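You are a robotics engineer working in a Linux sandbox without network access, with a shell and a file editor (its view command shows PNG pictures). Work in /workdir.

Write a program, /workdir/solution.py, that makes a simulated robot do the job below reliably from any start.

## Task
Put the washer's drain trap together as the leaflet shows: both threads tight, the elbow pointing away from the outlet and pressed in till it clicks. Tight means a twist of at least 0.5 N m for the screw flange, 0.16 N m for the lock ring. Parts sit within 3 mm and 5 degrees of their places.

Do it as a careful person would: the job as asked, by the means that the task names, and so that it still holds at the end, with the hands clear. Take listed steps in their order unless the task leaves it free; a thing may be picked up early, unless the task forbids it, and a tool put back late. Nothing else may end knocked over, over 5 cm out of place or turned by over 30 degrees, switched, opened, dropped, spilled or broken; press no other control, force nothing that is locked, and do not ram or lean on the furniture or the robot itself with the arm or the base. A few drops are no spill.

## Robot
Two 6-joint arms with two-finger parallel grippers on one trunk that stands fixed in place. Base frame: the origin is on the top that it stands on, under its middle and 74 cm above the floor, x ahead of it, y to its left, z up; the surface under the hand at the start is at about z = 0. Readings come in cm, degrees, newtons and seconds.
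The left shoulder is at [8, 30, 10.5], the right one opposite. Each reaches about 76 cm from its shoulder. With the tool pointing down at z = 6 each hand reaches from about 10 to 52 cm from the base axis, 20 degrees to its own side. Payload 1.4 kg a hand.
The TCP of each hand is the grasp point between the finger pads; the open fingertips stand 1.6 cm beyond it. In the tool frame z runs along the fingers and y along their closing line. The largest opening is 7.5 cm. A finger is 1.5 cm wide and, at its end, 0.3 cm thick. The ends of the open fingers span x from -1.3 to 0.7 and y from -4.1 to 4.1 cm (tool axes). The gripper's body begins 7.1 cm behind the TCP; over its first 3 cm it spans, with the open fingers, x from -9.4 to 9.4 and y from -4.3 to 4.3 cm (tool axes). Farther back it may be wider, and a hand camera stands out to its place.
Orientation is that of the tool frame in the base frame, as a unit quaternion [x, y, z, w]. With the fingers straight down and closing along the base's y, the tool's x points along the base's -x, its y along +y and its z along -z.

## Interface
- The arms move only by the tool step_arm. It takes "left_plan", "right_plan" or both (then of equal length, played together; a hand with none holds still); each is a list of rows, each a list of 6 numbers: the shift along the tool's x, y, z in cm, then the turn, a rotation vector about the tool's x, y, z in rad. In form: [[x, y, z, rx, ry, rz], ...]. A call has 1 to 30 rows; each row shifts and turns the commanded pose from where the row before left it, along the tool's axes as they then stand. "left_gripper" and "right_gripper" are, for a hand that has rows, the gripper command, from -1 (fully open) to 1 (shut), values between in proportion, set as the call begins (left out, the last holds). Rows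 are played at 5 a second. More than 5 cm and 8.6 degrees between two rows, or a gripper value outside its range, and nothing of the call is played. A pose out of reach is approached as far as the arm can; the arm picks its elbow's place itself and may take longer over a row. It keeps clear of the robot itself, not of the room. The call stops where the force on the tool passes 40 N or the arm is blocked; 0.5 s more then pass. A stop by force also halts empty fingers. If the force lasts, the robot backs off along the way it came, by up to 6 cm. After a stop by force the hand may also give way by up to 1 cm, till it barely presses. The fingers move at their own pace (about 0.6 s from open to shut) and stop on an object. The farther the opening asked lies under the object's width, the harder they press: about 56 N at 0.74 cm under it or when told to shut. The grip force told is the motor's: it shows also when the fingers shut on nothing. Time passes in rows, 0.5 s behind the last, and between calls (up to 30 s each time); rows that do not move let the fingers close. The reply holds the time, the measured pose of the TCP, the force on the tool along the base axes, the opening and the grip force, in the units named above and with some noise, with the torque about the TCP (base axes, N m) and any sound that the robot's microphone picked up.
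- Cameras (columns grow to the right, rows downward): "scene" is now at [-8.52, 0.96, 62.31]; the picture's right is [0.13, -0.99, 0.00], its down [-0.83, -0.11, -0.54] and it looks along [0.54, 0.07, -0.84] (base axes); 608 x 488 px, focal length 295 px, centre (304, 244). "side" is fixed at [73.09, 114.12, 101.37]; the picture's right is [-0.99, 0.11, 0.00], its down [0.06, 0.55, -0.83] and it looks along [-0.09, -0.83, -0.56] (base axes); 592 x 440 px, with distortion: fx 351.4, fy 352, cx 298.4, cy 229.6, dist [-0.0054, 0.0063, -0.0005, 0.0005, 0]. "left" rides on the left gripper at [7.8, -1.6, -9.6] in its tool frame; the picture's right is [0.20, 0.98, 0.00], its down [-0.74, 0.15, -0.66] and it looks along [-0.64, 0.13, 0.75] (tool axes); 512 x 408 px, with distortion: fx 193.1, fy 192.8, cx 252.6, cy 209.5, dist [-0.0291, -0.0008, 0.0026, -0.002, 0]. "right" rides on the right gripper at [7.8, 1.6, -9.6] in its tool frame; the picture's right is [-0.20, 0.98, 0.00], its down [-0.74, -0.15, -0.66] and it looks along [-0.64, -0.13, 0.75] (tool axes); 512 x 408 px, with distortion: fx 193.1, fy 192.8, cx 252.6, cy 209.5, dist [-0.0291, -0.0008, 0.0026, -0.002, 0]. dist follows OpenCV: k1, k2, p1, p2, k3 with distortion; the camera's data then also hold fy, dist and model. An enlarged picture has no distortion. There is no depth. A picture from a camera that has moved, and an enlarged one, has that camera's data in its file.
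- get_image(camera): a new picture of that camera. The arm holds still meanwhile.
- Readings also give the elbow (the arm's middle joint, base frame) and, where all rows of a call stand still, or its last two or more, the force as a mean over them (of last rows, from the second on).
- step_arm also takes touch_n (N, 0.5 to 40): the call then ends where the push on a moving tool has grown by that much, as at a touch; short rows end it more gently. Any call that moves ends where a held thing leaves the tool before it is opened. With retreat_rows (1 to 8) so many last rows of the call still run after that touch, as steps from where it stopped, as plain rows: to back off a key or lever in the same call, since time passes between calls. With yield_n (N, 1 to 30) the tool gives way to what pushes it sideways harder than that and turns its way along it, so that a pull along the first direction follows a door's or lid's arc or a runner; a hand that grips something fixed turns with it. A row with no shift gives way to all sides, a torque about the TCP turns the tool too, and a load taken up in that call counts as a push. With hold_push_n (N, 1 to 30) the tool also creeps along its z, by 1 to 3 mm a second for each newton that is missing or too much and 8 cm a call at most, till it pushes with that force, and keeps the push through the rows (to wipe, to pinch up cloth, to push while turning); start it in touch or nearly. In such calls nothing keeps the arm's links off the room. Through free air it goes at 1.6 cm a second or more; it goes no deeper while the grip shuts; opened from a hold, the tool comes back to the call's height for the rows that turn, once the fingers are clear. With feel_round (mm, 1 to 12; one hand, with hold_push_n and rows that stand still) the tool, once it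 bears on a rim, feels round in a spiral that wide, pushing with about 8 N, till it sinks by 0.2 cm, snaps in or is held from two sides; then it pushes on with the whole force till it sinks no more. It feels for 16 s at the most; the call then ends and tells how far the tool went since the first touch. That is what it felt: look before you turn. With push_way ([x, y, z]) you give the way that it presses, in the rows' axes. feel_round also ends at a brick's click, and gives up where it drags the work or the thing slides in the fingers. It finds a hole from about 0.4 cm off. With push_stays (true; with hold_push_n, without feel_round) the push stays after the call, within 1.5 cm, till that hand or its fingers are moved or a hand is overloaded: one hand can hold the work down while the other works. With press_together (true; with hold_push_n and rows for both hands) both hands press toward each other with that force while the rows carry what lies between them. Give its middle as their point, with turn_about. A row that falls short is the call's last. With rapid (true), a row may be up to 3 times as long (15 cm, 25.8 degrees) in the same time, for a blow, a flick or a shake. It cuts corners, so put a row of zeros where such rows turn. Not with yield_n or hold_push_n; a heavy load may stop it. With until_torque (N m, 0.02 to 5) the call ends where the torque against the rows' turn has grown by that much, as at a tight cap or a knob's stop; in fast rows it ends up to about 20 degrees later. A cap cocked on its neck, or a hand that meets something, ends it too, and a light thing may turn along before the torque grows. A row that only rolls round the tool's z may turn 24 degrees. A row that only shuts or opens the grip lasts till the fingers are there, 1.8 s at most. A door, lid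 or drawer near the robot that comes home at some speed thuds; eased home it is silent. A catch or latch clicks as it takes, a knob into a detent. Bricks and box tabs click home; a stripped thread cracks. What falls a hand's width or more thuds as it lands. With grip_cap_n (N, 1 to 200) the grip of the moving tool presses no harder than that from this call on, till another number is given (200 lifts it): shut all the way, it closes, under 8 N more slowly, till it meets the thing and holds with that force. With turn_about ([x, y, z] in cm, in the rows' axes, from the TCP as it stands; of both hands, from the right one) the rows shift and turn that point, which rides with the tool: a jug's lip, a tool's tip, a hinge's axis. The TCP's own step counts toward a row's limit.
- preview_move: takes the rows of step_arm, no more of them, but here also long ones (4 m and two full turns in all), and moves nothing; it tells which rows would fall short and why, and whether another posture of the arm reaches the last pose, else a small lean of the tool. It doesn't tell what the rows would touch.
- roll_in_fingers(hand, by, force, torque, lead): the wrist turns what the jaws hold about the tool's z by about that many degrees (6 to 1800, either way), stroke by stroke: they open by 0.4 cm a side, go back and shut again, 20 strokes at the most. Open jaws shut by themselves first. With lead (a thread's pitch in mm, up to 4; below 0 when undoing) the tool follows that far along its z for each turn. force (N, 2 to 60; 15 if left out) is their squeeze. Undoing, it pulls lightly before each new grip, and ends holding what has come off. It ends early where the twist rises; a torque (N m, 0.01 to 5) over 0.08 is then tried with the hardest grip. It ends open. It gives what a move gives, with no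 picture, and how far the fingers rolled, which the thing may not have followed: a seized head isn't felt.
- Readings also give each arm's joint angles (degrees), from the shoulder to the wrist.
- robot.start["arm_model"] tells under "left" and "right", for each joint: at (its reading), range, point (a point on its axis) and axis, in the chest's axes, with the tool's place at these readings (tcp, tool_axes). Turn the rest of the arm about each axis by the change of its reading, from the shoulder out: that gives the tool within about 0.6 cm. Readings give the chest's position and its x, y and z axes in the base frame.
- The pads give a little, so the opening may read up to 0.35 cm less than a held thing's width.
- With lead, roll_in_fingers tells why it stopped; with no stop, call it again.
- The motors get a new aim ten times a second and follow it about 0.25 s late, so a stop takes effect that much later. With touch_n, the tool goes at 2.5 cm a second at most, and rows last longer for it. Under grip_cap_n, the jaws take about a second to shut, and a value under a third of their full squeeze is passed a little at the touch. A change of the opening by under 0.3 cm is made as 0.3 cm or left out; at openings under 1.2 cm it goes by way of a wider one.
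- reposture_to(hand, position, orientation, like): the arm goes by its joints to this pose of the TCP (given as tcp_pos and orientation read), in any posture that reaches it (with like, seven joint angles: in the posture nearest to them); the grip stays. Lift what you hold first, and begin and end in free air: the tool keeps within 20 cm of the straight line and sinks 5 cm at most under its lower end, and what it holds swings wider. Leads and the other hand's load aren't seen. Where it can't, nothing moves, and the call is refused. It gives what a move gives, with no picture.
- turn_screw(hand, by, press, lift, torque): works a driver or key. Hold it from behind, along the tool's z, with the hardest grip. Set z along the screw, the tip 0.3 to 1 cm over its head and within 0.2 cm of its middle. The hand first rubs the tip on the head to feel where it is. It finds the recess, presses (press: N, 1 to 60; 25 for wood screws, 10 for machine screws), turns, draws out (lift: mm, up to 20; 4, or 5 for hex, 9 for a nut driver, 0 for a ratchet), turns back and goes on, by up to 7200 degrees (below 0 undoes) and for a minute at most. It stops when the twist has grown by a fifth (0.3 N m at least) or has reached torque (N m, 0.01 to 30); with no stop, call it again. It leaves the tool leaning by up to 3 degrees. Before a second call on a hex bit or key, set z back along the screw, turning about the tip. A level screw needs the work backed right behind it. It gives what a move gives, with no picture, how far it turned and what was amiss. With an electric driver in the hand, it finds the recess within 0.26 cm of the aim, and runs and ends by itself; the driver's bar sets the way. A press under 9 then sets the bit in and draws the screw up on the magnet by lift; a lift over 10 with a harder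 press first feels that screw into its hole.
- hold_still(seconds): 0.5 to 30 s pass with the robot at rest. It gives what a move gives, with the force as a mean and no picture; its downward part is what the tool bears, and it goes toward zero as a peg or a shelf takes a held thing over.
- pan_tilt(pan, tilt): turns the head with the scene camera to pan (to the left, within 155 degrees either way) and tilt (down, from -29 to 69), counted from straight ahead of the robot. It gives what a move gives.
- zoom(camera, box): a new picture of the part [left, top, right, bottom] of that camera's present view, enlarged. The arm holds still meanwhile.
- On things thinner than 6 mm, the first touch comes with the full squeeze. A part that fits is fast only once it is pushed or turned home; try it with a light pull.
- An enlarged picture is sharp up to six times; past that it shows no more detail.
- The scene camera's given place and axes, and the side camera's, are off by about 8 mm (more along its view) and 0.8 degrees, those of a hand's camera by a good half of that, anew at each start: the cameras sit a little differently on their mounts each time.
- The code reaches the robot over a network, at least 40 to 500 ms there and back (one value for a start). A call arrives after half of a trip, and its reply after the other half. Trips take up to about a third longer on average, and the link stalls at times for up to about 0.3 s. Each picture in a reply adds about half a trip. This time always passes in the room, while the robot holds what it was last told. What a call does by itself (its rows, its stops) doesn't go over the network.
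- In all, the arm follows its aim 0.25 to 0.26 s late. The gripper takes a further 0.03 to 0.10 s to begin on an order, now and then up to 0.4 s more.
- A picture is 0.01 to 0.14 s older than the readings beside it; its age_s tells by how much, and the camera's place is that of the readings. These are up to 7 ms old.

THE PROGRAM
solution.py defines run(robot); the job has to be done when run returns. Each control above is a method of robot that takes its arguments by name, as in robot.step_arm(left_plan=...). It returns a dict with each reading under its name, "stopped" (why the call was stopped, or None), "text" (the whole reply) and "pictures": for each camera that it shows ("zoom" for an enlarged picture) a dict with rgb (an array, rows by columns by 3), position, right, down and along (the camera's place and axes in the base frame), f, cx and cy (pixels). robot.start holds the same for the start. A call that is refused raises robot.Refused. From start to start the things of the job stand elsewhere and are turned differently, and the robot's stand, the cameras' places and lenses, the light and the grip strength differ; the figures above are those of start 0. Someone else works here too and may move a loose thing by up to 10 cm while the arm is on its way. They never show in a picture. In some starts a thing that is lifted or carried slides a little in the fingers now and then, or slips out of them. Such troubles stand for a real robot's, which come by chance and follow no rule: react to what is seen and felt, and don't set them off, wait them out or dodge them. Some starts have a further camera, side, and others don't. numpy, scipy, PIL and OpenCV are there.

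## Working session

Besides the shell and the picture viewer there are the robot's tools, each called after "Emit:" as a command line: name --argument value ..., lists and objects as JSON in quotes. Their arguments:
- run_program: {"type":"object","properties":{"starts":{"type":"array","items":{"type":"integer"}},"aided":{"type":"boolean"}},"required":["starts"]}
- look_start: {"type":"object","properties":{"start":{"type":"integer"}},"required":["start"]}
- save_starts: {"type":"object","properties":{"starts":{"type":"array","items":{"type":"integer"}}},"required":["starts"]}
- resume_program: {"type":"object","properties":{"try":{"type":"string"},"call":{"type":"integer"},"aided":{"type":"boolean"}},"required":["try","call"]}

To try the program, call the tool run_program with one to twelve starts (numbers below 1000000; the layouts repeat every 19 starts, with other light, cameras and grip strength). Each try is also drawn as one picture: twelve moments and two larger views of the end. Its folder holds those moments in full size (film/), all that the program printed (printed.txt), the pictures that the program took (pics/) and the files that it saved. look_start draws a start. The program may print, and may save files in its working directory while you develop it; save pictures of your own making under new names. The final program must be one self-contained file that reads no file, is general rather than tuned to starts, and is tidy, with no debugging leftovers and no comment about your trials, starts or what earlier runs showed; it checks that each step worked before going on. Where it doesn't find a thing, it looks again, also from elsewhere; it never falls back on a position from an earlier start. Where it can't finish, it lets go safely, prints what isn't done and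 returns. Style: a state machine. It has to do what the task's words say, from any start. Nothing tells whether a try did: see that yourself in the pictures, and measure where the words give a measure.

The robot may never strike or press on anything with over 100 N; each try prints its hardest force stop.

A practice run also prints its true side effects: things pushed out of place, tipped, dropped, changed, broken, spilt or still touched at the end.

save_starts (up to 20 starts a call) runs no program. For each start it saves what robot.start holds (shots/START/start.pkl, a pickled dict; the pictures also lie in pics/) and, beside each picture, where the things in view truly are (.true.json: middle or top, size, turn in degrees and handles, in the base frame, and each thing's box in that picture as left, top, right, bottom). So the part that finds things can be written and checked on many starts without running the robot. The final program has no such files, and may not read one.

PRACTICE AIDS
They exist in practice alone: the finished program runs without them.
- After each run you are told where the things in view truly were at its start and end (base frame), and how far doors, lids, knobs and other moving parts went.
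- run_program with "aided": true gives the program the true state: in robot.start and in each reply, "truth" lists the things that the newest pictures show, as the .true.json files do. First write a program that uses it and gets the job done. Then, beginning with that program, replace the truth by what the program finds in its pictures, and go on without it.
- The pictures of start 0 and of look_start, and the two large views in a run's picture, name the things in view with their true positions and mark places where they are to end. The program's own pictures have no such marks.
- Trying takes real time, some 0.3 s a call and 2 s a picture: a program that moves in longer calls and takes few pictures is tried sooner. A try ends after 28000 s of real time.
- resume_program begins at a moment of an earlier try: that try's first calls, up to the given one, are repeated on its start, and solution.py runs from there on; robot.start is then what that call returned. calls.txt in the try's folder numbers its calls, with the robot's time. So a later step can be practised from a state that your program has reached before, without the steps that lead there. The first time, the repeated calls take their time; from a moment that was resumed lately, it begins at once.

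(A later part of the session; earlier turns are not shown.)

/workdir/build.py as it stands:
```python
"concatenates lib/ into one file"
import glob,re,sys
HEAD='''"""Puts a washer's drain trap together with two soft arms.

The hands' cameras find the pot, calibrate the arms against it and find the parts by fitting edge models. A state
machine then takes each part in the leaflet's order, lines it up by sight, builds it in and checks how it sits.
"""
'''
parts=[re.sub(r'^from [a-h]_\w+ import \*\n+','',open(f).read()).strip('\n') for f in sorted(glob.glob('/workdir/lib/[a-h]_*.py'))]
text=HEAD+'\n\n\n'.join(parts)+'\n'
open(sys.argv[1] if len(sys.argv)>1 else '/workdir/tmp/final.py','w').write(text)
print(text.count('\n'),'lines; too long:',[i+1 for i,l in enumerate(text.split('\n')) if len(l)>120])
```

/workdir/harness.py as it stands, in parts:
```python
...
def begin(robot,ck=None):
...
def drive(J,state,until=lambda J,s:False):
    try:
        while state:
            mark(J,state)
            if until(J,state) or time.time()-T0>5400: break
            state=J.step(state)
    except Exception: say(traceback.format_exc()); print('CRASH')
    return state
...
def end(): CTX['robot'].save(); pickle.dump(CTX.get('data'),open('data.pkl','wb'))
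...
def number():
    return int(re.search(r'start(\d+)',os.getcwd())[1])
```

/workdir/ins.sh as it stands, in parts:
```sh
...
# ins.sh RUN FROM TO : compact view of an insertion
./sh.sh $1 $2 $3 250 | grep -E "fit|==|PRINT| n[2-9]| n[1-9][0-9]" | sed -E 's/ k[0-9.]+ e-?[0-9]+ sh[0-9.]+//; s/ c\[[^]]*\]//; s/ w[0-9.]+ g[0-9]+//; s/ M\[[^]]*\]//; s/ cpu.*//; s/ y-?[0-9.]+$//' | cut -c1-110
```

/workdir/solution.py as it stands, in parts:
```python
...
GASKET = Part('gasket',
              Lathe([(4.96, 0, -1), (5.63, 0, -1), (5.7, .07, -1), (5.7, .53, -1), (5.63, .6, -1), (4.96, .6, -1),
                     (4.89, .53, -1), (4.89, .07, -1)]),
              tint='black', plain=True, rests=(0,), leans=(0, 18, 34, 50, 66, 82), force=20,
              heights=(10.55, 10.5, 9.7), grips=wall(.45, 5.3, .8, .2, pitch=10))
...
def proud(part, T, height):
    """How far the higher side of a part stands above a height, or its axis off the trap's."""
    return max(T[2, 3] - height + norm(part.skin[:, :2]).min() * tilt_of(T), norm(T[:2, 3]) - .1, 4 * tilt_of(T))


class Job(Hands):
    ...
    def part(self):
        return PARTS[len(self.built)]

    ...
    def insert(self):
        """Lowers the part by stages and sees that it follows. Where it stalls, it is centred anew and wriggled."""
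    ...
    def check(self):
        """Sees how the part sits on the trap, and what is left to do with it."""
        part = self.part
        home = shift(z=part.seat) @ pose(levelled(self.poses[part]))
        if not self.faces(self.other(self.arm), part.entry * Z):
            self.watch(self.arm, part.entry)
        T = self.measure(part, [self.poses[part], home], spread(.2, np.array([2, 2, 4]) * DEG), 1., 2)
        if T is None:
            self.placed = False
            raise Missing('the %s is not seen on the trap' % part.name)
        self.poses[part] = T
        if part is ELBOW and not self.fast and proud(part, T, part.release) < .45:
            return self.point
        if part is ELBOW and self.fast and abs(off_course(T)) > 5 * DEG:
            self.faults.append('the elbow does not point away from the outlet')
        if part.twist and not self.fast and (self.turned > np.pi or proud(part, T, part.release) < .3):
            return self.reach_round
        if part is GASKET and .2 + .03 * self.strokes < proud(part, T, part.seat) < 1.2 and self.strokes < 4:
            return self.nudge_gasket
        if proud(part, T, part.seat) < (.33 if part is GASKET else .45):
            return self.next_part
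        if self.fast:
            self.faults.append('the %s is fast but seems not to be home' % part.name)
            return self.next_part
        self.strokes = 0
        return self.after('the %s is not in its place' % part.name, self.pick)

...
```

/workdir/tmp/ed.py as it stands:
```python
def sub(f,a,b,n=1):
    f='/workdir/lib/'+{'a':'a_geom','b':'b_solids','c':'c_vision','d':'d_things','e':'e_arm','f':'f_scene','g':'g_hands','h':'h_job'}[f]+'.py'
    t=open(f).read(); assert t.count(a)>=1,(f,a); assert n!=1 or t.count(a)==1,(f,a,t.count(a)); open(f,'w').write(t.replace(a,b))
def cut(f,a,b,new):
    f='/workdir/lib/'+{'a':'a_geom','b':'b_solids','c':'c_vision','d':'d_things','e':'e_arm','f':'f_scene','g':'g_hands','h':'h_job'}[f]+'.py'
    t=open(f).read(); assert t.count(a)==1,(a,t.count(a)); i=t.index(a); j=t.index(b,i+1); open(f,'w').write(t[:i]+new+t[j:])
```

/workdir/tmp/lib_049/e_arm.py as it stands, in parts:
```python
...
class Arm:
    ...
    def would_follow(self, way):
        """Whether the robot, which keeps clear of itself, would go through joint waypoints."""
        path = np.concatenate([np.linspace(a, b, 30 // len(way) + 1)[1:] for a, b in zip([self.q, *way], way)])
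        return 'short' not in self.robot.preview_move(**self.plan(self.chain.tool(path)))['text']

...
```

```bash
cd /workdir && ls runs/049_start100 && wc -l runs/049_start100/calls.txt && grep -nE "until_torque|snap|click|thud" runs/049_start100/calls.txt | tail -5 | cut -c1-300; sed -n 200,203p runs/049_start100/calls.txt | cut -c1-300; ls runs/049_start100/pics | wc -l;  ls runs/049_start100/pics | tail -4
```

```text
calls.txt
film
film.png
pics
printed.txt
solution.py
760 runs/049_start100/calls.txt
200 321.2 s step_arm
201 322.8 s step_arm
202 324.4 s step_arm
203 324.5 s zoom
442
813_zoom.json
813_zoom.png
814_zoom.json
814_zoom.png
```

View /workdir/runs/049_start100/film.png

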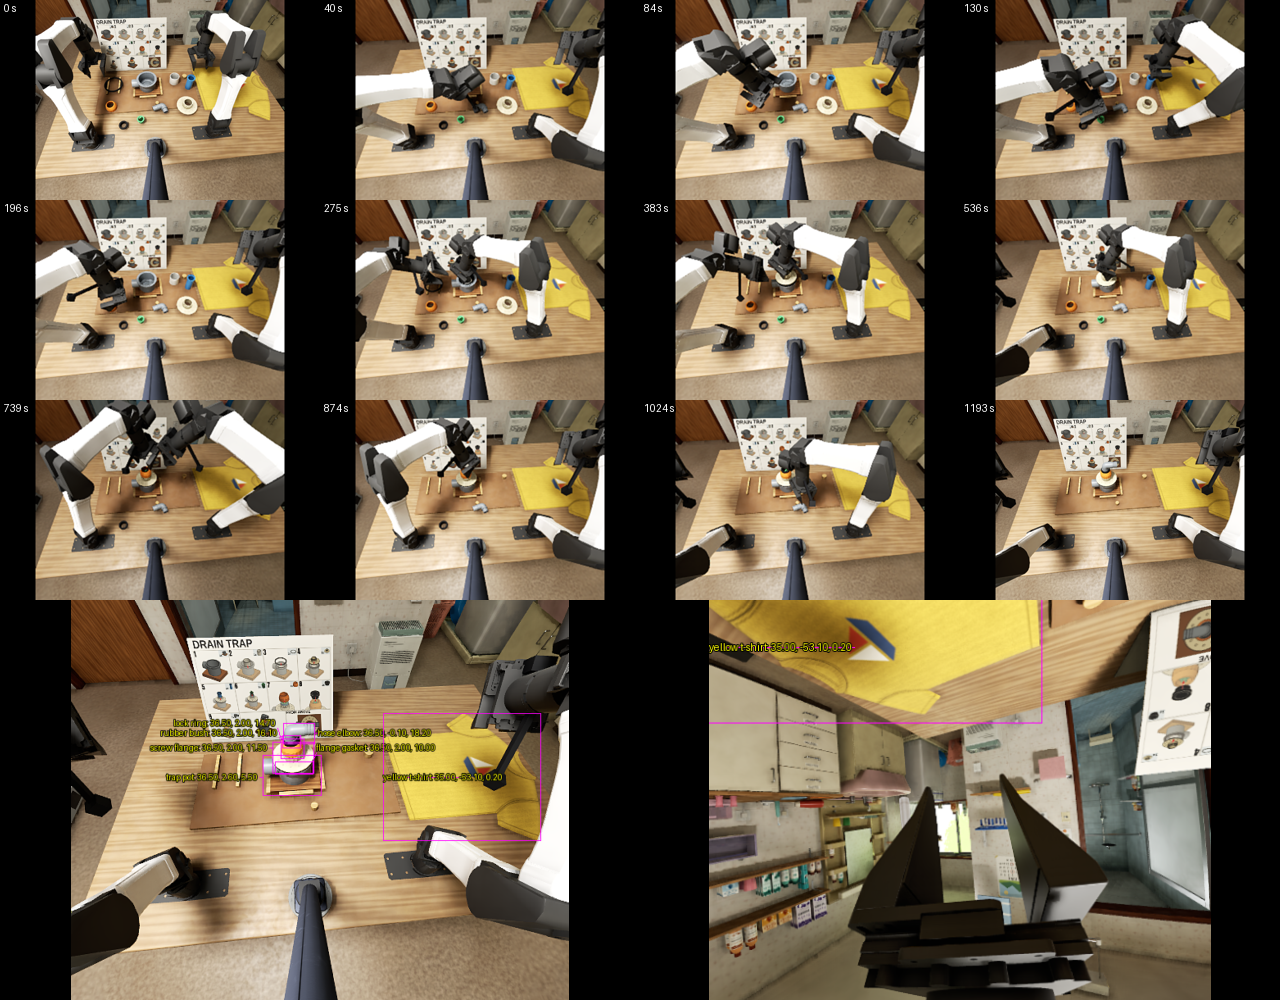

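```bash
cd /workdir/tmp && python - <<'E'
from ed import *
sub('h','''        if proud(part, T, part.seat) < (.33 if part is GASKET else .45):
''','''        if proud(part, T, part.seat) < (.33 if part is GASKET else .45) and (self.fast or not part.twist):
''')
E
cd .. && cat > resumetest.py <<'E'
import sys; sys.path.insert(0,'/workdir')
from harness import *
CK={90:'047_start90/ck_0325_flange_pick',98:'047_start98/ck_0494_basket_pick'}
def run(robot):
    J,s=begin(robot,'/workdir/runs/%s.pkl'%CK[number()]); n=len(J.built)
    drive(J,s,lambda J,s:s in (J.reach_round,J.next_part,J.give_up) or len(J.built)>n)
    end()
E
cp resumetest.py solution.py
```

```text
(no output)
```

Emit:
resume_program --try "047_start90" --call 325 --aided true

```text
start 90: the program ran to its end; ended at 649 s after 56 calls; force stops 0; side effects: none; picture: runs/050_start90/film.png
truly, at the start (base frame, cm): water seal cup middle [39.6, -7.2, 3.7], turned 122.0 degrees; flange gasket middle [35.0, 28.0, 2.4], turned -90.0 degrees; odour pipe middle [42.5, -20.3, 5.6], turned -90.0 degrees; lint basket middle [7.3, 15.1, 2.7], turned -136.0 degrees; rubber bush middle [9.7, 7.7, 1.1], turned -69.0 degrees; screw flange middle [23.5, -15.8, 3.3], turned -90.0 degrees; lock ring middle [22.8, 34.5, 2.6], turned -24.0 degrees; hose elbow middle [19.5, -0.2, 3.9], turned -90.0 degrees; yellow t-shirt middle [30.0, -48.1, 0.2], its own corners (two of the hem, then the upper outer ends) [[46.7, -25.0, 0.2], [13.4, -25.0, 0.2], [4.8, -59.6, 0.3], [55.2, -59.6, 0.3]], the middle of its top edge [30.0, -68.4, 0.2], 100% lying open; trap pot middle [31.5, 7.6, 5.5], turned -90.0 degrees; trap leaflet middle [60.1, 13.9, 13.3], turned -96.0 degrees; trap board middle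 [29.5, 7.0, 1.5], turned -90.0 degrees; clothes tray middle [60.6, 17.2, -16.7], turned -90.0 degrees
truly, at the end (base frame, cm): water seal cup middle [31.5, 6.9, 6.3], turned -80.0 degrees; flange gasket middle [31.5, 6.9, 10.0], turned -29.0 degrees; odour pipe middle [42.5, -20.3, 5.6], turned -90.0 degrees; lint basket middle [7.3, 15.1, 2.7], turned -136.0 degrees; rubber bush middle [9.7, 7.7, 1.1], turned -69.0 degrees; screw flange middle [31.5, 7.0, 11.9], turned 165.0 degrees; lock ring middle [22.8, 34.5, 2.6], turned -24.0 degrees; hose elbow middle [19.5, -0.3, 3.9], turned -90.0 degrees; trap pot middle [31.5, 7.6, 5.5], turned -90.0 degrees; trap board middle [29.5, 7.0, 1.5], turned -90.0 degrees; trap leaflet middle [60.6, 14.0, 13.3], turned -95.0 degrees
Setback: the flange sits badly in the fingers.
```

```bash
cd /workdir && cp tmp/solution_049.py solution.py; d=$(ls -dt runs/*start90* | head -1); echo $d; grep -E "^==|PRINT|   at|fit flange|cap" $d/out.txt | sed -E 's/ from\([^)]*\)//; s/  +/ /g; s/ M\[[^]]*\]//; s/ cpu.*//; s/ e-?[0-9]+ sh[0-9.]+//' | cut -c1-150 | head -70
```

```text
runs/050_start90
== #325 flange pick
 #330 fit flange v1 s0.59 k0.81 (1.47 -19.21 5.80 t178.3@9 y-161) c[ 1.54 -19.2 3.4 ] TRUE [ 1.3 -19.2 3.3] t180 y94.0
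 #332 fit flange v1 s0.50 k0.54 (1.52 -19.17 5.86 t179.6@-79 y22) c[ 1.52 -19.19 3.46] TRUE [ 1.3 -19.2 3.3] t180 y94.0
 #338 r n4 open0.0 {'grip_cap_n': 40} tool(2.71 -23.14 6.21 t126.0@30 y29) w0.43 g35 F[ 0.6 1.1 -0.3] 
 #340 fit flange v1 s0.30 k0.51 (1.20 -19.20 8.95 t172.6@-164 y-147) c[ 0.9 -19.28 6.57] TRUE [ 0.5 -19.5 6.6] t177 y97.0
 #340 fit flange v1 s0.36 k0.41 (0.83 -19.25 9.00 t177.0@139 y99) c[ 0.74 -19.17 6.61] TRUE [ 0.5 -19.5 6.6] t177 y97.0
== #340 flange carry
PRINT Setback: the flange sits badly in the fingers.
== #340 flange change_grip
== #340 flange hand_over
 #343 fit flange v1 s0.49 k0.60 (-9.49 -3.99 21.34 t62.7@137 y138) c[-11.04 -2.53 22.44] TRUE [-11. -2.7 22.5] t63 y44.0
 #346 fit flange v1 s0.50 k0.82 (-9.21 -4.26 21.20 t61.7@135 y137) c[-10.72 -2.78 22.34] TRUE [-10.9 -2.6 22.6] t62 y44.0
 #348 fit flange v1 s0.50 k0.69 (-9.14 -4.24 21.28 t61.2@135 y137) c[-10.62 -2.74 22.44] TRUE [-10.9 -2.6 22.6] t62 y44.0
 #355 l n4 open0.0 {'grip_cap_n': 40} tool(-10.92 -1.76 23.48 t126.8@-70 y35) w5.44 g34 F[-0.9 0.8 0.1] 
 #359 fit flange v1 s0.45 k0.45 (-9.24 -3.87 20.97 t60.6@134 y136) c[-10.7 -2.37 22.15] TRUE [-11. -2.2 22.1] t61 y43.0
== #359 flange carry
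 #361 fit flange v1 s0.39 k0.49 (-0.06 0.21 12.12 t0.7@-53 y-101) c[-0.04 0.18 14.52] TRUE [-0.3 0.3 14.5] t2 y163.0
 #365 fit flange v2 s0.41 k0.51 (-0.35 0.28 12.15 t1.5@-51 y-101) c[-0.32 0.23 14.55] TRUE [-0.2 0.3 14.5] t2 y164.0
== #365 flange align
 #369 fit flange v2 s0.40 k0.51 (0.14 0.01 10.66 t0.4@22 y-100) c[ 0.16 0.02 13.06] TRUE [ 0.1 0.1 13. ] t0 y165.0
 #373 fit flange v2 s0.36 k0.46 (-0.10 0.03 10.76 t1.3@152 y-100) c[-0.15 0.05 13.16] TRUE [-0.1 0.1 13.1] t1 y165.0
 #373 fit flange v2 s0.36 k0.45 (-0.10 0.02 10.76 t1.4@153 y-100) c[-0.15 0.05 13.16] TRUE [-0.1 0.1 13.1] t1 y165.0
== #373 flange insert
 #376 fit flange v2 s0.41 k0.51 (0.09 -0.04 9.70 t1.2@157 y-100) c[ 0.04 -0.02 12.09] TRUE [ 0. 0. 12.] t1 y165.0
== #376 flange let_go
== #378 flange withdraw
== #379 flange check
 #381 fit flange v2 s0.49 k0.63 (0.05 0.01 9.55 t0.1@111 y-100) c[ 0.04 0.02 11.95] TRUE [ 0. 0. 11.9] t0 y165.0
== #381 flange reach_round
```

```bash
cd /workdir && cmp solution.py tmp/solution_049.py && echo "solution.py = tested 049 build"; diff -r -x __pycache__ lib tmp/lib_049
```

```text
solution.py = tested 049 build
diff -r -x __pycache__ lib/h_job.py tmp/lib_049/h_job.py
246c246
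<         if proud(part, T, part.seat) < (.33 if part is GASKET else .45) and (self.fast or not part.twist):
---
>         if proud(part, T, part.seat) < (.33 if part is GASKET else .45):
```

```bash
cd /workdir && python build.py /workdir/solution.py && python -c "import solution" && cp solution.py tmp/solution_051.py && diff solution.py tmp/solution_049.py
```

```text
2292 lines; too long: []
2086c2086
<         if proud(part, T, part.seat) < (.33 if part is GASKET else .45) and (self.fast or not part.twist):
---
>         if proud(part, T, part.seat) < (.33 if part is GASKET else .45):
```

Emit:
run_program --starts '[111,112,113,114,115,116,117,118,119,120,121,122]' --aided false

```text
start 111: the program ran to its end; ended at 1129 s after 744 calls; force stops 0; side effects: none; picture: runs/051_start111/film.png
truly, at the start (base frame, cm): water seal cup middle [40.0, -18.9, 3.7], turned 117.0 degrees; flange gasket middle [40.0, 18.0, 2.4], turned -90.0 degrees; odour pipe middle [37.6, -28.5, 5.6], turned -10.0 degrees; lint basket middle [17.6, 6.2, 2.7], turned 80.0 degrees; rubber bush middle [16.9, -1.7, 1.1], turned 70.0 degrees; screw flange middle [22.6, -25.9, 3.3], turned 47.0 degrees; lock ring middle [22.6, 16.9, 2.6], turned -89.0 degrees; hose elbow middle [17.3, -12.2, 1.7], turned -70.0 degrees; trap pot middle [36.5, -2.4, 5.5], turned -90.0 degrees; trap board middle [34.5, -3.0, 1.5], turned -90.0 degrees; yellow t-shirt middle [35.0, -58.1, 0.2], its own corners (two of the hem, then the upper outer ends) [[51.7, -35.0, 0.2], [18.4, -35.0, 0.2], [9.8, -69.6, 0.3], [60.2, -69.6, 0.3]], the middle of its top edge [35.0, -78.4, 0.2], 100% lying open; trap leaflet middle [63.6, 1.7, 13.3], turned -86.0 degrees
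truly, at the end (base frame, cm): water seal cup middle [36.4, -2.9, 6.3], turned 135.0 degrees; flange gasket middle [36.4, -2.9, 10.0], turned -65.0 degrees; odour pipe middle [36.5, -3.0, 10.0], turned 28.0 degrees; lint basket middle [36.5, -3.0, 13.7], turned 37.0 degrees; rubber bush middle [36.5, -3.0, 16.1], turned 55.0 degrees; screw flange middle [36.5, -2.9, 11.5], turned 113.0 degrees; lock ring middle [36.5, -2.9, 14.7], turned -125.0 degrees; hose elbow middle [36.5, -5.0, 18.2], turned -89.0 degrees; yellow t-shirt middle [35.0, -58.1, 0.2], its own corners (two of the hem, then the upper outer ends) [[51.7, -35.0, 0.2], [18.4, -35.0, 0.2], [9.8, -69.6, 0.3], [60.2, -69.6, 0.3]], the middle of its top edge [35.0, -78.4, 0.2], 100% lying open; trap pot middle [36.5, -2.3, 5.5], turned -90.0 degrees; trap board middle [34.5, -3.0, 1.5], turned -90.0 degrees
The drain trap is put together.

start 112: the program ran to its end; ended at 1153 s after 739 calls; force stops 0; side effects: none; picture: runs/051_start112/film.png
truly, at the start (base frame, cm): water seal cup middle [37.1, -30.6, 3.7], turned -72.0 degrees; flange gasket middle [40.0, 18.0, 2.4], turned -90.0 degrees; odour pipe middle [33.9, -19.7, 5.6], turned 139.0 degrees; lint basket middle [11.1, -2.1, 2.7], turned -83.0 degrees; rubber bush middle [12.4, 6.5, 1.1], turned 48.0 degrees; screw flange middle [21.3, -25.8, 3.3], turned 145.0 degrees; lock ring middle [21.9, 18.0, 2.6], turned -118.0 degrees; hose elbow middle [20.8, -11.1, 2.5], turned -20.0 degrees; trap pot middle [36.5, -2.4, 5.5], turned -90.0 degrees; trap board middle [34.5, -3.0, 1.5], turned -90.0 degrees; trap leaflet middle [61.5, -8.5, 13.3], turned -87.0 degrees; yellow t-shirt middle [35.0, -58.1, 0.2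], its own corners (two of the hem, then the upper outer ends) [[51.7, -35.0, 0.2], [18.4, -35.0, 0.2], [9.8, -69.6, 0.3], [60.2, -69.6, 0.3]], the middle of its top edge [35.0, -78.4, 0.2], 100% lying open
truly, at the end (base frame, cm): water seal cup middle [36.5, -2.9, 6.3], turned -32.0 degrees; flange gasket middle [36.5, -2.9, 10.0], turned -67.0 degrees; odour pipe middle [36.4, -2.9, 10.0], turned 130.0 degrees; lint basket middle [36.5, -2.9, 13.7], turned 76.0 degrees; rubber bush middle [36.5, -3.0, 16.1], turned 14.0 degrees; screw flange middle [36.5, -3.0, 11.5], turned -148.0 degrees; lock ring middle [36.5, -3.0, 14.7], turned -104.0 degrees; hose elbow middle [36.4, -5.1, 18.2], turned -90.0 degrees; yellow t-shirt middle [35.0, -58.1, 0.2], its own corners (two of the hem, then the upper outer ends) [[51.7, -35.0, 0.2], [18.4, -35.0, 0.2], [9.8, -69.6, 0.3], [60.2, -69.6, 0.3]], the middle of its top edge [35.0, -78.4, 0.2], 100% lying open; trap pot middle [36.5, -2.4, 5.5], turned -91.0 degrees
Setback: the lock ring is not seen on the trap.
Setback: the lock ring is not in its place.
Setback: the fingers did not get round the lock ring.
Setback: the lock ring is not in its place.
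The drain trap is put together.

start 113: the program ran to its end; ended at 1187 s after 693 calls; force stops 0; side effects: none; picture: runs/051_start113/film.png
truly, at the start (base frame, cm): water seal cup middle [35.3, -24.4, 3.7], turned 124.0 degrees; flange gasket middle [40.0, 13.0, 2.4], turned -90.0 degrees; odour pipe middle [46.3, -26.6, 5.6], turned -74.0 degrees; lint basket middle [23.6, 7.4, 3.6], turned 25.0 degrees; rubber bush middle [13.0, 4.7, 1.1], turned 139.0 degrees; screw flange middle [23.1, -28.8, 3.3], turned 178.0 degrees; lock ring middle [25.3, 15.3, 2.6], turned -179.0 degrees; hose elbow middle [17.3, -12.3, 1.7], turned 82.0 degrees; trap pot middle [36.5, -7.4, 5.5], turned -90.0 degrees; trap board middle [34.5, -8.0, 1.5], turned -90.0 degrees; trap leaflet middle [63.1, -12.8, 13.3], turned -92.0 degrees; yellow t-shirt middle [35.0, -63.1, 0.2], its own corners (two of the hem, then the upper outer ends) [[51.7, -40.0, 0.2], [18.4, -40.0, 0.2], [9.8, -74.6, 0.3], [60.2, -74.6, 0.3]], the middle of its top edge [35.0, -83.4, 0.2], 100% lying open
truly, at the end (base frame, cm): water seal cup middle [36.6, -8.1, 6.3], turned 145.0 degrees; flange gasket middle [36.7, -8.1, 10.0], turned -68.0 degrees; odour pipe middle [36.7, -8.1, 10.0], turned -48.0 degrees; lint basket middle [36.7, -8.0, 13.7], turned -2.0 degrees; rubber bush middle [36.7, -8.2, 16.1], turned 105.0 degrees; screw flange middle [36.7, -8.2, 11.5], turned -127.0 degrees; lock ring middle [36.7, -8.2, 14.7], turned 172.0 degrees; hose elbow middle [36.7, -10.3, 18.2], turned -89.0 degrees; yellow t-shirt middle [35.0, -63.1, 0.2], its own corners (two of the hem, then the upper outer ends) [[51.7, -40.0, 0.2], [18.4, -40.0, 0.2], [9.8, -74.6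, 0.3], [60.2, -74.6, 0.3]], the middle of its top edge [35.0, -83.4, 0.2], 100% lying open; trap pot middle [36.7, -7.6, 5.5], turned -90.0 degrees; trap board middle [34.6, -8.1, 1.5], turned -90.0 degrees
Setback: the basket caught on its way in.
The drain trap is put together.

start 114: the program ran to its end; ended at 1190 s after 674 calls; force stops 0; side effects: none; picture: runs/051_start114/film.png
truly, at the start (base frame, cm): water seal cup middle [44.9, -10.6, 3.7], turned 0.0 degrees; flange gasket middle [40.0, 28.0, 2.4], turned -90.0 degrees; odour pipe middle [40.5, -20.3, 5.6], turned -37.0 degrees; lint basket middle [25.0, 19.5, 3.6], turned -90.0 degrees; rubber bush middle [13.9, 19.7, 1.1], turned -38.0 degrees; screw flange middle [28.5, -15.8, 3.3], turned -90.0 degrees; lock ring middle [21.9, 32.3, 2.6], turned -96.0 degrees; hose elbow middle [16.3, 5.0, 1.7], turned 36.0 degrees; yellow t-shirt middle [35.0, -48.1, 0.2], its own corners (two of the hem, then the upper outer ends) [[51.7, -25.0, 0.2], [18.4, -25.0, 0.2], [9.8, -59.6, 0.3], [60.2, -59.6, 0.3]], the middle of its top edge [35.0, -68.4, 0.2], 100% lying open; trap pot middle [36.5, 7.6, 5.5], turned -90.0 degrees; trap board middle [34.5, 7.0, 1.5], turned -90.0 degrees; trap leaflet middle [62.7, 10.8, 13.3], turned -94.0 degrees
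truly, at the end (base frame, cm): water seal cup middle [36.6, 7.1, 6.3], turned 21.0 degrees; flange gasket middle [36.5, 7.0, 10.0], turned -48.0 degrees; odour pipe middle [36.5, 7.0, 10.0], turned 3.0 degrees; lint basket middle [36.4, 7.1, 13.7], turned -128.0 degrees; rubber bush middle [36.6, 7.0, 16.1], turned -98.0 degrees; screw flange middle [36.6, 7.0, 11.5], turned -73.0 degrees; lock ring middle [36.6, 7.0, 14.7], turned 131.0 degrees; hose elbow middle [36.6, 4.9, 18.2], turned -88.0 degrees; yellow t-shirt middle [35.0, -48.1, 0.2], its own corners (two of the hem, then the upper outer ends) [[51.7, -25.0, 0.2], [18.4, -25.0, 0.2], [9.8, -59.6, 0.3], [60.2, -59.6, 0.3]], the middle of its top edge [35.0, -68.4, 0.2], 100% lying open; trap pot middle [36.6, 7.6, 5.5], turned -90.0 degrees; trap board middle [34.5, 7.0, 1.5], turned -90.0 degrees
Setback: no way to take the elbow.
The drain trap is put together.

start 115: the program ran to its end; ended at 1468 s after 735 calls; force stops 0; side effects: none; picture: runs/051_start115/film.png
truly, at the start (base frame, cm): water seal cup middle [44.3, -20.8, 3.7], turned 12.0 degrees; flange gasket middle [40.0, 18.0, 2.4], turned -90.0 degrees; odour pipe middle [41.3, -31.1, 5.6], turned 16.0 degrees; lint basket middle [15.0, 6.8, 2.7], turned 78.0 degrees; rubber bush middle [11.1, -0.9, 1.1], turned 92.0 degrees; screw flange middle [28.5, -25.8, 3.3], turned -90.0 degrees; lock ring middle [22.7, 21.5, 2.6], turned -70.0 degrees; hose elbow middle [18.2, -8.0, 1.6], turned 113.0 degrees; trap leaflet middle [60.7, -10.9, 13.3], turned -90.0 degrees; trap pot middle [36.5, -2.4, 5.5], turned -90.0 degrees; trap board middle [34.5, -3.0, 1.5], turned -90.0 degrees; yellow t-shirt middle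 [35.0, -58.1, 0.2], its own corners (two of the hem, then the upper outer ends) [[51.7, -35.0, 0.2], [18.4, -35.0, 0.2], [9.8, -69.6, 0.3], [60.2, -69.6, 0.3]], the middle of its top edge [35.0, -78.4, 0.2], 100% lying open; folded green t-shirt middle [65.9, 7.5, -14.4], turned 1.0 degrees; folded blue t-shirt middle [65.6, 7.3, -16.5], turned -1.0 degrees; clothes tray middle [65.6, 7.2, -16.7], turned -90.0 degrees
truly, at the end (base frame, cm): water seal cup middle [36.5, -2.9, 6.3], turned 11.0 degrees; flange gasket middle [36.6, -3.1, 10.0], turned -71.0 degrees; odour pipe middle [36.6, -3.0, 10.0], turned 55.0 degrees; rubber bush middle [36.6, -3.0, 16.1], turned 139.0 degrees; screw flange middle [36.6, -3.0, 11.5], turned -54.0 degrees; lock ring middle [36.6, -3.0, 14.7], turned -143.0 degrees; hose elbow middle [36.6, -5.1, 18.2], turned -90.0 degrees; yellow t-shirt middle [35.0, -58.1, 0.2], its own corners (two of the hem, then the upper outer ends) [[51.7, -35.0, 0.2], [18.4, -35.0, 0.2], [9.8, -69.6, 0.3], [60.2, -69.6, 0.3]], the middle of its top edge [35.0, -78.4, 0.2], 100% lying open
Setback: the cup is not where it was.
Setback: the right hand lost what it held.
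Setback: the bush caught on its way in.
The drain trap is put together.

start 116: the program ran to its end; ended at 1330 s after 705 calls; force stops 0; side effects: none; picture: runs/051_start116/film.png
truly, at the start (base frame, cm): water seal cup middle [39.3, -16.1, 3.7], turned 78.0 degrees; flange gasket middle [40.0, 18.0, 2.4], turned -90.0 degrees; odour pipe middle [43.0, -27.5, 5.6], turned -89.0 degrees; lint basket middle [22.8, 9.2, 3.6], turned -26.0 degrees; rubber bush middle [17.8, -3.0, 1.1], turned -125.0 degrees; screw flange middle [28.5, -25.8, 3.3], turned -90.0 degrees; lock ring middle [26.5, 25.1, 2.6], turned 139.0 degrees; hose elbow middle [15.6, -13.4, 1.7], turned -74.0 degrees; trap pot middle [36.5, -2.4, 5.5], turned -90.0 degrees; trap board middle [34.5, -3.0, 1.5], turned -90.0 degrees; yellow t-shirt middle [35.0, -58.1, 0.2], its own corners (two of the hem, then the upper outer ends) [[51.7, -35.0, 0.2], [18.4, -35.0, 0.2], [9.8, -69.6, 0.3], [60.2, -69.6, 0.3]], the middle of its top edge [35.0, -78.4, 0.2], 100% lying open; trap leaflet middle [63.5, 2.4, 13.3], turned -95.0 degrees; folded green t-shirt middle [65.9, 7.5, -14.4], turned 1.0 degrees; clothes tray middle [65.6, 7.2, -16.7], turned -90.0 degrees
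truly, at the end (base frame, cm): water seal cup middle [36.8, -3.3, 6.3], turned 97.0 degrees; flange gasket middle [36.8, -3.3, 10.0], turned -61.0 degrees; odour pipe middle [36.7, -3.3, 10.0], turned -48.0 degrees; rubber bush middle [36.8, -3.2, 16.1], turned -164.0 degrees; screw flange middle [36.7, -3.2, 11.5], turned -55.0 degrees; lock ring middle [36.7, -3.2, 14.7], turned 140.0 degrees; hose elbow middle [36.7, -5.3, 18.2], turned -90.0 degrees; yellow t-shirt middle [35.0, -58.1, 0.2], its own corners (two of the hem, then the upper outer ends) [[51.7, -35.0, 0.2], [18.4, -35.0, 0.2], [9.8, -69.6, 0.3], [60.2, -69.6, 0.3]], the middle of its top edge [35.0, -78.4, 0.2], 100% lying open
Setback: the basket caught on its way in.
The drain trap is put together.

start 117: the program ran to its end; ended at 1596 s after 976 calls; force stops 0; side effects: dt pot tipped; picture: runs/051_start117/film.png
truly, at the start (base frame, cm): water seal cup middle [44.7, -8.7, 3.7], turned 51.0 degrees; flange gasket middle [40.0, 28.0, 2.4], turned -90.0 degrees; odour pipe middle [32.4, -8.1, 5.6], turned 96.0 degrees; lint basket middle [15.8, 18.5, 1.8], turned -94.0 degrees; rubber bush middle [18.2, 8.7, 1.1], turned 106.0 degrees; screw flange middle [20.0, -15.7, 3.2], turned 116.0 degrees; lock ring middle [19.7, 34.7, 2.3], turned 161.0 degrees; hose elbow middle [15.2, -0.5, 1.7], turned 28.0 degrees; yellow t-shirt middle [35.0, -48.1, 0.2], its own corners (two of the hem, then the upper outer ends) [[51.7, -25.0, 0.2], [18.4, -25.0, 0.2], [9.8, -59.6, 0.3], [60.2, -59.6, 0.3]], the middle of its top edge [35.0, -68.4, 0.2], 100% lying open; trap pot middle [36.5, 7.6, 5.5], turned -90.0 degrees; trap board middle [34.5, 7.0, 1.5], turned -90.0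 degrees; trap leaflet middle [61.7, 14.8, 13.3], turned -90.0 degrees
truly, at the end (base frame, cm): water seal cup middle [29.8, -16.2, 6.0], turned -90.0 degrees; flange gasket middle [32.7, -16.4, 6.7], turned 81.0 degrees; odour pipe middle [32.8, -16.4, 6.6], turned -95.0 degrees; lint basket middle [26.5, -28.9, 2.1], turned -155.0 degrees; rubber bush middle [18.2, 8.7, 1.1], turned 106.0 degrees; screw flange middle [34.2, -16.5, 6.6], turned -115.0 degrees; lock ring middle [36.6, 7.2, 2.6], turned 58.0 degrees; hose elbow middle [15.2, -0.5, 1.7], turned 28.0 degrees; trap pot middle [28.1, -16.6, 7.1], turned 85.0 degrees; yellow t-shirt middle [35.0, -48.1, 0.2], its own corners (two of the hem, then the upper outer ends) [[51.7, -25.0, 0.2], [18.4, -25.0, 0.2], [9.8, -59.6, 0.2], [60.2, -59.6, 0.2]], the middle of its top edge [35.0, -68.4, 0.2], 100% lying open; trap board middle [34.5, 7.0, 1.5], turned -90.0 degrees
Setback: the left arm cannot get there.
Setback: the left arm cannot get there.
Setback: the lock ring is not seen in the fingers.
Setback: the lock ring is not seen in the fingers.
Setback: the lock ring could not be lined up.
Setback: the lock ring is not seen on the trap.
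Setback: the lock ring was not found.
Setback: the lock ring is not where it was.
Setback: the lock ring is not where it was.
Setback: the lock ring is not where it was.
Setback: the lock ring is not where it was.
Setback: the lock ring is not where it was.
Setback: the lock ring is not where it was.
Not done: not built in: lock ring, bush, elbow.

start 118: the program ran to its end; ended at 1065 s after 659 calls; force stops 0; side effects: none; picture: runs/051_start118/film.png
truly, at the start (base frame, cm): water seal cup middle [45.6, -21.8, 3.7], turned 144.0 degrees; flange gasket middle [40.0, 13.0, 2.4], turned -90.0 degrees; odour pipe middle [46.8, -30.3, 5.6], turned -95.0 degrees; lint basket middle [17.3, -4.3, 2.7], turned -130.0 degrees; rubber bush middle [21.4, 3.2, 2.0], turned 67.0 degrees; screw flange middle [25.3, -30.7, 3.3], turned -132.0 degrees; lock ring middle [19.8, 12.1, 2.4], turned 103.0 degrees; hose elbow middle [15.5, -15.3, 1.7], turned 100.0 degrees; trap pot middle [36.5, -7.4, 5.5], turned -90.0 degrees; trap board middle [34.5, -8.0, 1.5], turned -90.0 degrees; trap leaflet middle [62.2, -15.6, 13.3], turned -88.0 degrees; yellow t-shirt middle [35.0, -63.1, 0.2], its own corners (two of the hem, then the upper outer ends) [[51.7, -40.0, 0.2], [18.4, -40.0, 0.2], [9.8, -74.6, 0.3], [60.2, -74.6, 0.3]], the middle of its top edge [35.0, -83.4, 0.2], 100% lying open
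truly, at the end (base frame, cm): water seal cup middle [36.6, -7.9, 6.3], turned 123.0 degrees; flange gasket middle [36.5, -7.9, 10.0], turned -70.0 degrees; odour pipe middle [36.5, -8.0, 10.0], turned -57.0 degrees; lint basket middle [36.5, -7.9, 13.7], turned -161.0 degrees; rubber bush middle [36.5, -8.0, 16.1], turned 26.0 degrees; screw flange middle [36.5, -8.0, 11.5], turned -64.0 degrees; lock ring middle [36.5, -8.0, 14.7], turned 144.0 degrees; hose elbow middle [36.5, -10.1, 18.2], turned -90.0 degrees; yellow t-shirt middle [35.0, -63.1, 0.2], its own corners (two of the hem, then the upper outer ends) [[51.7, -40.0, 0.2], [18.4, -40.0, 0.2], [9.8, -74.6, 0.3], [60.2, -74.6, 0.3]], the middle of its top edge [35.0, -83.4, 0.2], 100% lying open; trap pot middle [36.5, -7.4, 5.5], turned -91.0 degrees; trap board middle [34.5, -8.0, 1.5], turned -90.0 degrees
The drain trap is put together.

start 119: the program ran to its end; ended at 1141 s after 725 calls; force stops 0; side effects: none; picture: runs/051_start119/film.png
truly, at the start (base frame, cm): water seal cup middle [39.8, -15.1, 3.7], turned 97.0 degrees; flange gasket middle [40.0, 23.0, 2.4], turned -90.0 degrees; odour pipe middle [34.7, -23.4, 5.6], turned -24.0 degrees; lint basket middle [15.0, 6.5, 2.7], turned -61.0 degrees; rubber bush middle [13.2, 15.6, 1.1], turned 67.0 degrees; screw flange middle [21.5, -19.7, 3.3], turned -56.0 degrees; lock ring middle [24.6, 22.8, 2.6], turned -175.0 degrees; hose elbow middle [20.5, -4.4, 2.5], turned 107.0 degrees; yellow t-shirt middle [35.0, -53.1, 0.2], its own corners (two of the hem, then the upper outer ends) [[51.7, -30.0, 0.2], [18.4, -30.0, 0.2], [9.8, -64.6, 0.3], [60.2, -64.6, 0.3]], the middle of its top edge [35.0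, -73.4, 0.2], 100% lying open; trap pot middle [36.5, 2.6, 5.5], turned -90.0 degrees; trap board middle [34.5, 2.0, 1.5], turned -90.0 degrees; trap leaflet middle [62.7, 8.8, 13.3], turned -91.0 degrees; clothes tray middle [65.6, 12.2, -16.7], turned -90.0 degrees
truly, at the end (base frame, cm): water seal cup middle [36.6, 2.0, 6.3], turned 116.0 degrees; flange gasket middle [36.5, 2.0, 10.0], turned -51.0 degrees; odour pipe middle [36.5, 1.9, 10.0], turned 14.0 degrees; rubber bush middle [36.5, 2.0, 16.1], turned 61.0 degrees; screw flange middle [36.5, 2.0, 11.5], turned -12.0 degrees; lock ring middle [36.5, 2.0, 14.7], turned 138.0 degrees; hose elbow middle [36.5, -0.1, 18.2], turned -90.0 degrees; yellow t-shirt middle [35.0, -53.1, 0.2], its own corners (two of the hem, then the upper outer ends) [[51.7, -30.0, 0.2], [18.4, -30.0, 0.2], [9.8, -64.6, 0.3], [60.2, -64.6, 0.3]], the middle of its top edge [35.0, -73.4, 0.2], 100% lying open; trap pot middle [36.5, 2.6, 5.5], turned -91.0 degrees
Setback: the elbow sits badly in the fingers.
Setback: the right hand lost what it held.
The drain trap is put together.

start 120: the program ran to its end; ended at 1108 s after 708 calls; force stops 0; side effects: none; picture: runs/051_start120/film.png
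truly, at the start (base frame, cm): water seal cup middle [45.4, -16.1, 3.7], turned 148.0 degrees; flange gasket middle [40.0, 18.0, 2.4], turned -90.0 degrees; odour pipe middle [40.0, -25.3, 5.6], turned -175.0 degrees; lint basket middle [17.3, 11.3, 2.7], turned 132.0 degrees; rubber bush middle [13.0, 1.5, 1.1], turned -40.0 degrees; screw flange middle [28.0, -23.9, 3.3], turned 66.0 degrees; lock ring middle [28.7, 21.6, 2.6], turned 45.0 degrees; hose elbow middle [15.9, -9.0, 1.7], turned 153.0 degrees; trap pot middle [36.5, -2.4, 5.5], turned -90.0 degrees; trap board middle [34.5, -3.0, 1.5], turned -90.0 degrees; yellow t-shirt middle [35.0, -58.1, 0.2], its own corners (two of the hem, then the upper outer ends) [[51.7, -35.0, 0.2], [18.4, -35.0, 0.2], [9.8, -69.6, 0.3], [60.2, -69.6, 0.3]], the middle of its top edge [35.0, -78.4, 0.2], 100% lying open; trap leaflet middle [64.2, -8.1, 13.3], turned -88.0 degrees; clothes tray middle [65.6, 7.2, -16.7], turned -90.0 degrees
truly, at the end (base frame, cm): water seal cup middle [36.6, -2.9, 6.3], turned 167.0 degrees; flange gasket middle [36.6, -3.0, 10.0], turned -50.0 degrees; odour pipe middle [36.6, -3.0, 10.0], turned -160.0 degrees; lint basket middle [36.7, -3.1, 13.7], turned 95.0 degrees; rubber bush middle [36.6, -3.0, 16.1], turned -90.0 degrees; screw flange middle [36.6, -3.0, 11.5], turned 82.0 degrees; lock ring middle [36.6, -3.0, 14.7], turned -30.0 degrees; hose elbow middle [36.6, -5.1, 18.2], turned -89.0 degrees; yellow t-shirt middle [35.0, -58.1, 0.2], its own corners (two of the hem, then the upper outer ends) [[51.7, -35.0, 0.2], [18.4, -35.0, 0.2], [9.8, -69.6, 0.3], [60.2, -69.6, 0.3]], the middle of its top edge [35.0, -78.4, 0.2], 100% lying open
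Setback: the basket caught on its way in.
The drain trap is put together.

start 121: the program ran to its end; ended at 1306 s after 691 calls; force stops 0; side effects: none; picture: runs/051_start121/film.png
truly, at the start (base frame, cm): water seal cup middle [42.5, -12.5, 3.7], turned -90.0 degrees; flange gasket middle [40.0, 23.0, 2.4], turned -90.0 degrees; odour pipe middle [37.4, -19.7, 5.6], turned 107.0 degrees; lint basket middle [15.6, 3.6, 2.7], turned 140.0 degrees; rubber bush middle [24.5, 6.0, 2.0], turned -90.0 degrees; screw flange middle [26.3, -19.4, 3.3], turned 101.0 degrees; lock ring middle [26.4, 22.4, 2.6], turned -173.0 degrees; hose elbow middle [15.8, -5.0, 1.7], turned 168.0 degrees; yellow t-shirt middle [35.0, -53.1, 0.2], its own corners (two of the hem, then the upper outer ends) [[51.7, -30.0, 0.2], [18.4, -30.0, 0.2], [9.8, -64.6, 0.3], [60.2, -64.6, 0.3]], the middle of its top edge [35.0, -73.4, 0.2], 100% lying open; trap pot middle [36.5, 2.6, 5.5], turned -90.0 degrees; trap board middle [34.5, 2.0, 1.5], turned -90.0 degrees; trap leaflet middle [65.4, -2.1, 13.3], turned -90.0 degrees
truly, at the end (base frame, cm): water seal cup middle [36.6, 2.0, 6.3], turned -70.0 degrees; flange gasket middle [36.6, 2.1, 10.0], turned -59.0 degrees; odour pipe middle [36.5, 2.0, 10.0], turned 135.0 degrees; lint basket middle [36.4, 2.1, 13.7], turned 165.0 degrees; rubber bush middle [36.6, 2.0, 16.1], turned -88.0 degrees; screw flange middle [36.5, 2.0, 11.5], turned 127.0 degrees; lock ring middle [36.5, 2.0, 14.7], turned 136.0 degrees; hose elbow middle [36.6, -0.1, 18.2], turned -89.0 degrees; yellow t-shirt middle [35.0, -53.1, 0.2], its own corners (two of the hem, then the upper outer ends) [[51.7, -30.0, 0.2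], [18.4, -30.0, 0.2], [9.8, -64.6, 0.3], [60.2, -64.6, 0.3]], the middle of its top edge [35.0, -73.4, 0.2], 100% lying open; trap pot middle [36.6, 2.6, 5.5], turned -91.0 degrees
Setback: no way to take the elbow.
The drain trap is put together.

start 122: the program ran to its end; ended at 1241 s after 735 calls; force stops 0; side effects: none; picture: runs/051_start122/film.png
truly, at the start (base frame, cm): water seal cup middle [45.8, -24.0, 3.7], turned 98.0 degrees; flange gasket middle [40.0, 18.0, 2.4], turned -90.0 degrees; odour pipe middle [32.9, -25.1, 5.6], turned 78.0 degrees; lint basket middle [10.3, 8.7, 2.7], turned 48.0 degrees; rubber bush middle [20.2, 0.6, 1.7], turned -112.0 degrees; screw flange middle [19.7, -26.3, 3.1], turned -156.0 degrees; lock ring middle [28.0, 23.7, 2.6], turned 41.0 degrees; hose elbow middle [24.5, -10.2, 3.9], turned -90.0 degrees; trap pot middle [36.5, -2.4, 5.5], turned -90.0 degrees; trap board middle [34.5, -3.0, 1.5], turned -90.0 degrees; yellow t-shirt middle [35.0, -58.1, 0.2], its own corners (two of the hem, then the upper outer ends) [[51.7, -35.0, 0.2], [18.4, -35.0, 0.2], [9.8, -69.6, 0.3], [60.2, -69.6, 0.3]], the middle of its top edge [35.0, -78.4, 0.2], 100% lying open; trap leaflet middle [61.5, 2.6, 13.3], turned -92.0 degrees
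truly, at the end (base frame, cm): water seal cup middle [36.4, -3.0, 6.3], turned 97.0 degrees; flange gasket middle [36.5, -3.0, 10.0], turned -40.0 degrees; odour pipe middle [36.4, -3.0, 10.0], turned 117.0 degrees; lint basket middle [36.4, -3.1, 13.7], turned 58.0 degrees; rubber bush middle [36.6, -3.1, 16.1], turned 2.0 degrees; screw flange middle [36.5, -3.1, 11.5], turned -56.0 degrees; lock ring middle [36.5, -3.1, 14.7], turned -1.0 degrees; hose elbow middle [36.5, -5.2, 18.2], turned -89.0 degrees; yellow t-shirt middle [35.0, -58.1, 0.2], its own corners (two of the hem, then the upper outer ends) [[51.7, -35.0, 0.2], [18.4, -35.0, 0.2], [9.8, -69.6, 0.3], [60.2, -69.6, 0.3]], the middle of its top edge [35.0, -78.4, 0.2], 100% lying open
Setback: the cup caught on its way in.
The drain trap is put together.
```

```bash
cd /workdir; ls runs/051_start117/film; awk '{print $1,$2,$4}' runs/051_start117/calls.txt | sed -n 430,640p | awk '{k=$3; if(k!=p){printf "%s%s@%s:%s", (NR>1?" x" n " | ":""), $1,$2,k; n=0} n++; p=k} END{print " x" n}' | sed 's/step_arm/s/g; s/preview_move/pv/g; s/zoom/z/g' | cut -c1-2500
```

```text
00_0s.png
01_60s.png
02_103s.png
03_173s.png
04_249s.png
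05_389s.png
06_546s.png
07_793s.png
08_930s.png
09_1145s.png
10_1340s.png
11_1596s.png
430@689.2:z x1 | 431@691.5:s x1 | 432@691.7:z x1 | 433@693.4:s x2 | 435@695.1:reposture_to x1 | 436@696.0:s x5 | 441@702.2:z x1 | 442@704.5:s x1 | 443@704.6:z x1 | 444@711.9:s x1 | 445@712.0:z x1 | 446@719.9:s x2 | 448@721.1:pv x1 | 449@722.1:s x1 | 450@722.4:pv x1 | 451@725.0:s x2 | 453@726.2:z x1 | 454@728.4:s x1 | 455@728.5:z x1 | 456@730.8:s x1 | 457@731.7:reposture_to x1 | 458@732.5:s x5 | 463@738.8:z x1 | 464@741.3:s x1 | 465@741.4:z x1 | 466@745.1:s x1 | 467@745.2:z x1 | 468@748.4:s x1 | 469@748.5:pv x1 | 470@752.7:s x1 | 471@752.9:pv x1 | 472@756.3:s x1 | 473@756.5:z x1 | 474@758.7:s x1 | 475@758.9:z x1 | 476@760.4:s x7 | 483@767.9:z x1 | 484@771.1:s x3 | 487@779.7:z x1 | 488@784.0:s x1 | 489@784.1:z x2 | 491@787.7:s x4 | 495@792.8:z x2 | 497@795.9:reposture_to x1 | 498@796.7:s x2 | 500@798.3:z x1 | 501@800.7:s x1 | 502@800.9:z x1 | 503@803.7:s x2 | 505@805.0:z x2 | 507@808.7:s x4 | 511@813.8:z x2 | 513@816.9:reposture_to x1 | 514@817.8:s x2 | 516@819.4:z x1 | 517@821.9:s x1 | 518@822.0:z x1 | 519@824.1:s x1 | 520@824.2:z x2 | 522@828.8:s x4 | 526@833.9:z x2 | 528@838.0:s x4 | 532@843.1:z x2 | 534@847.0:s x4 | 538@852.0:z x2 | 540@856.0:s x4 | 544@861.1:z x2 | 546@865.0:s x4 | 550@870.2:z x2 | 552@874.1:s x4 | 556@879.2:z x2 | 558@882.7:reposture_to x1 | 559@883.6:s x2 | 561@885.2:z x1 | 562@890.3:s x10 | 572@907.0:z x1 | 573@909.6:s x1 | 574@909.7:z x1 | 575@914.0:s x1 | 576@914.2:z x1 | 577@921.0:s x2 | 579@922.2:pv x1 | 580@924.8:s x1 | 581@924.9:z x1 | 582@927.4:s x1 | 583@927.6:z x1 | 584@929.1:s x13 | 597@941.5:z x1 | 598@946.2:s x2 | 600@947.7:z x1 | 601@951.2:s x1 | 602@951.3:z x2 | 604@954.0:s x3 | 607@957.4:z x2 | 609@959.9:s x1 | 610@960.1:z x2 | 612@962.0:s x1 | 613@962.1:z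 x2 | 615@963.8:s x5 | 620@968.9:z x2 | 622@970.6:s x5 | 627@975.9:z x2 | 629@977.5:s x3 | 632@981.4:z x2 | 634@984.5:s x6 | 640@998.0:z x1
```

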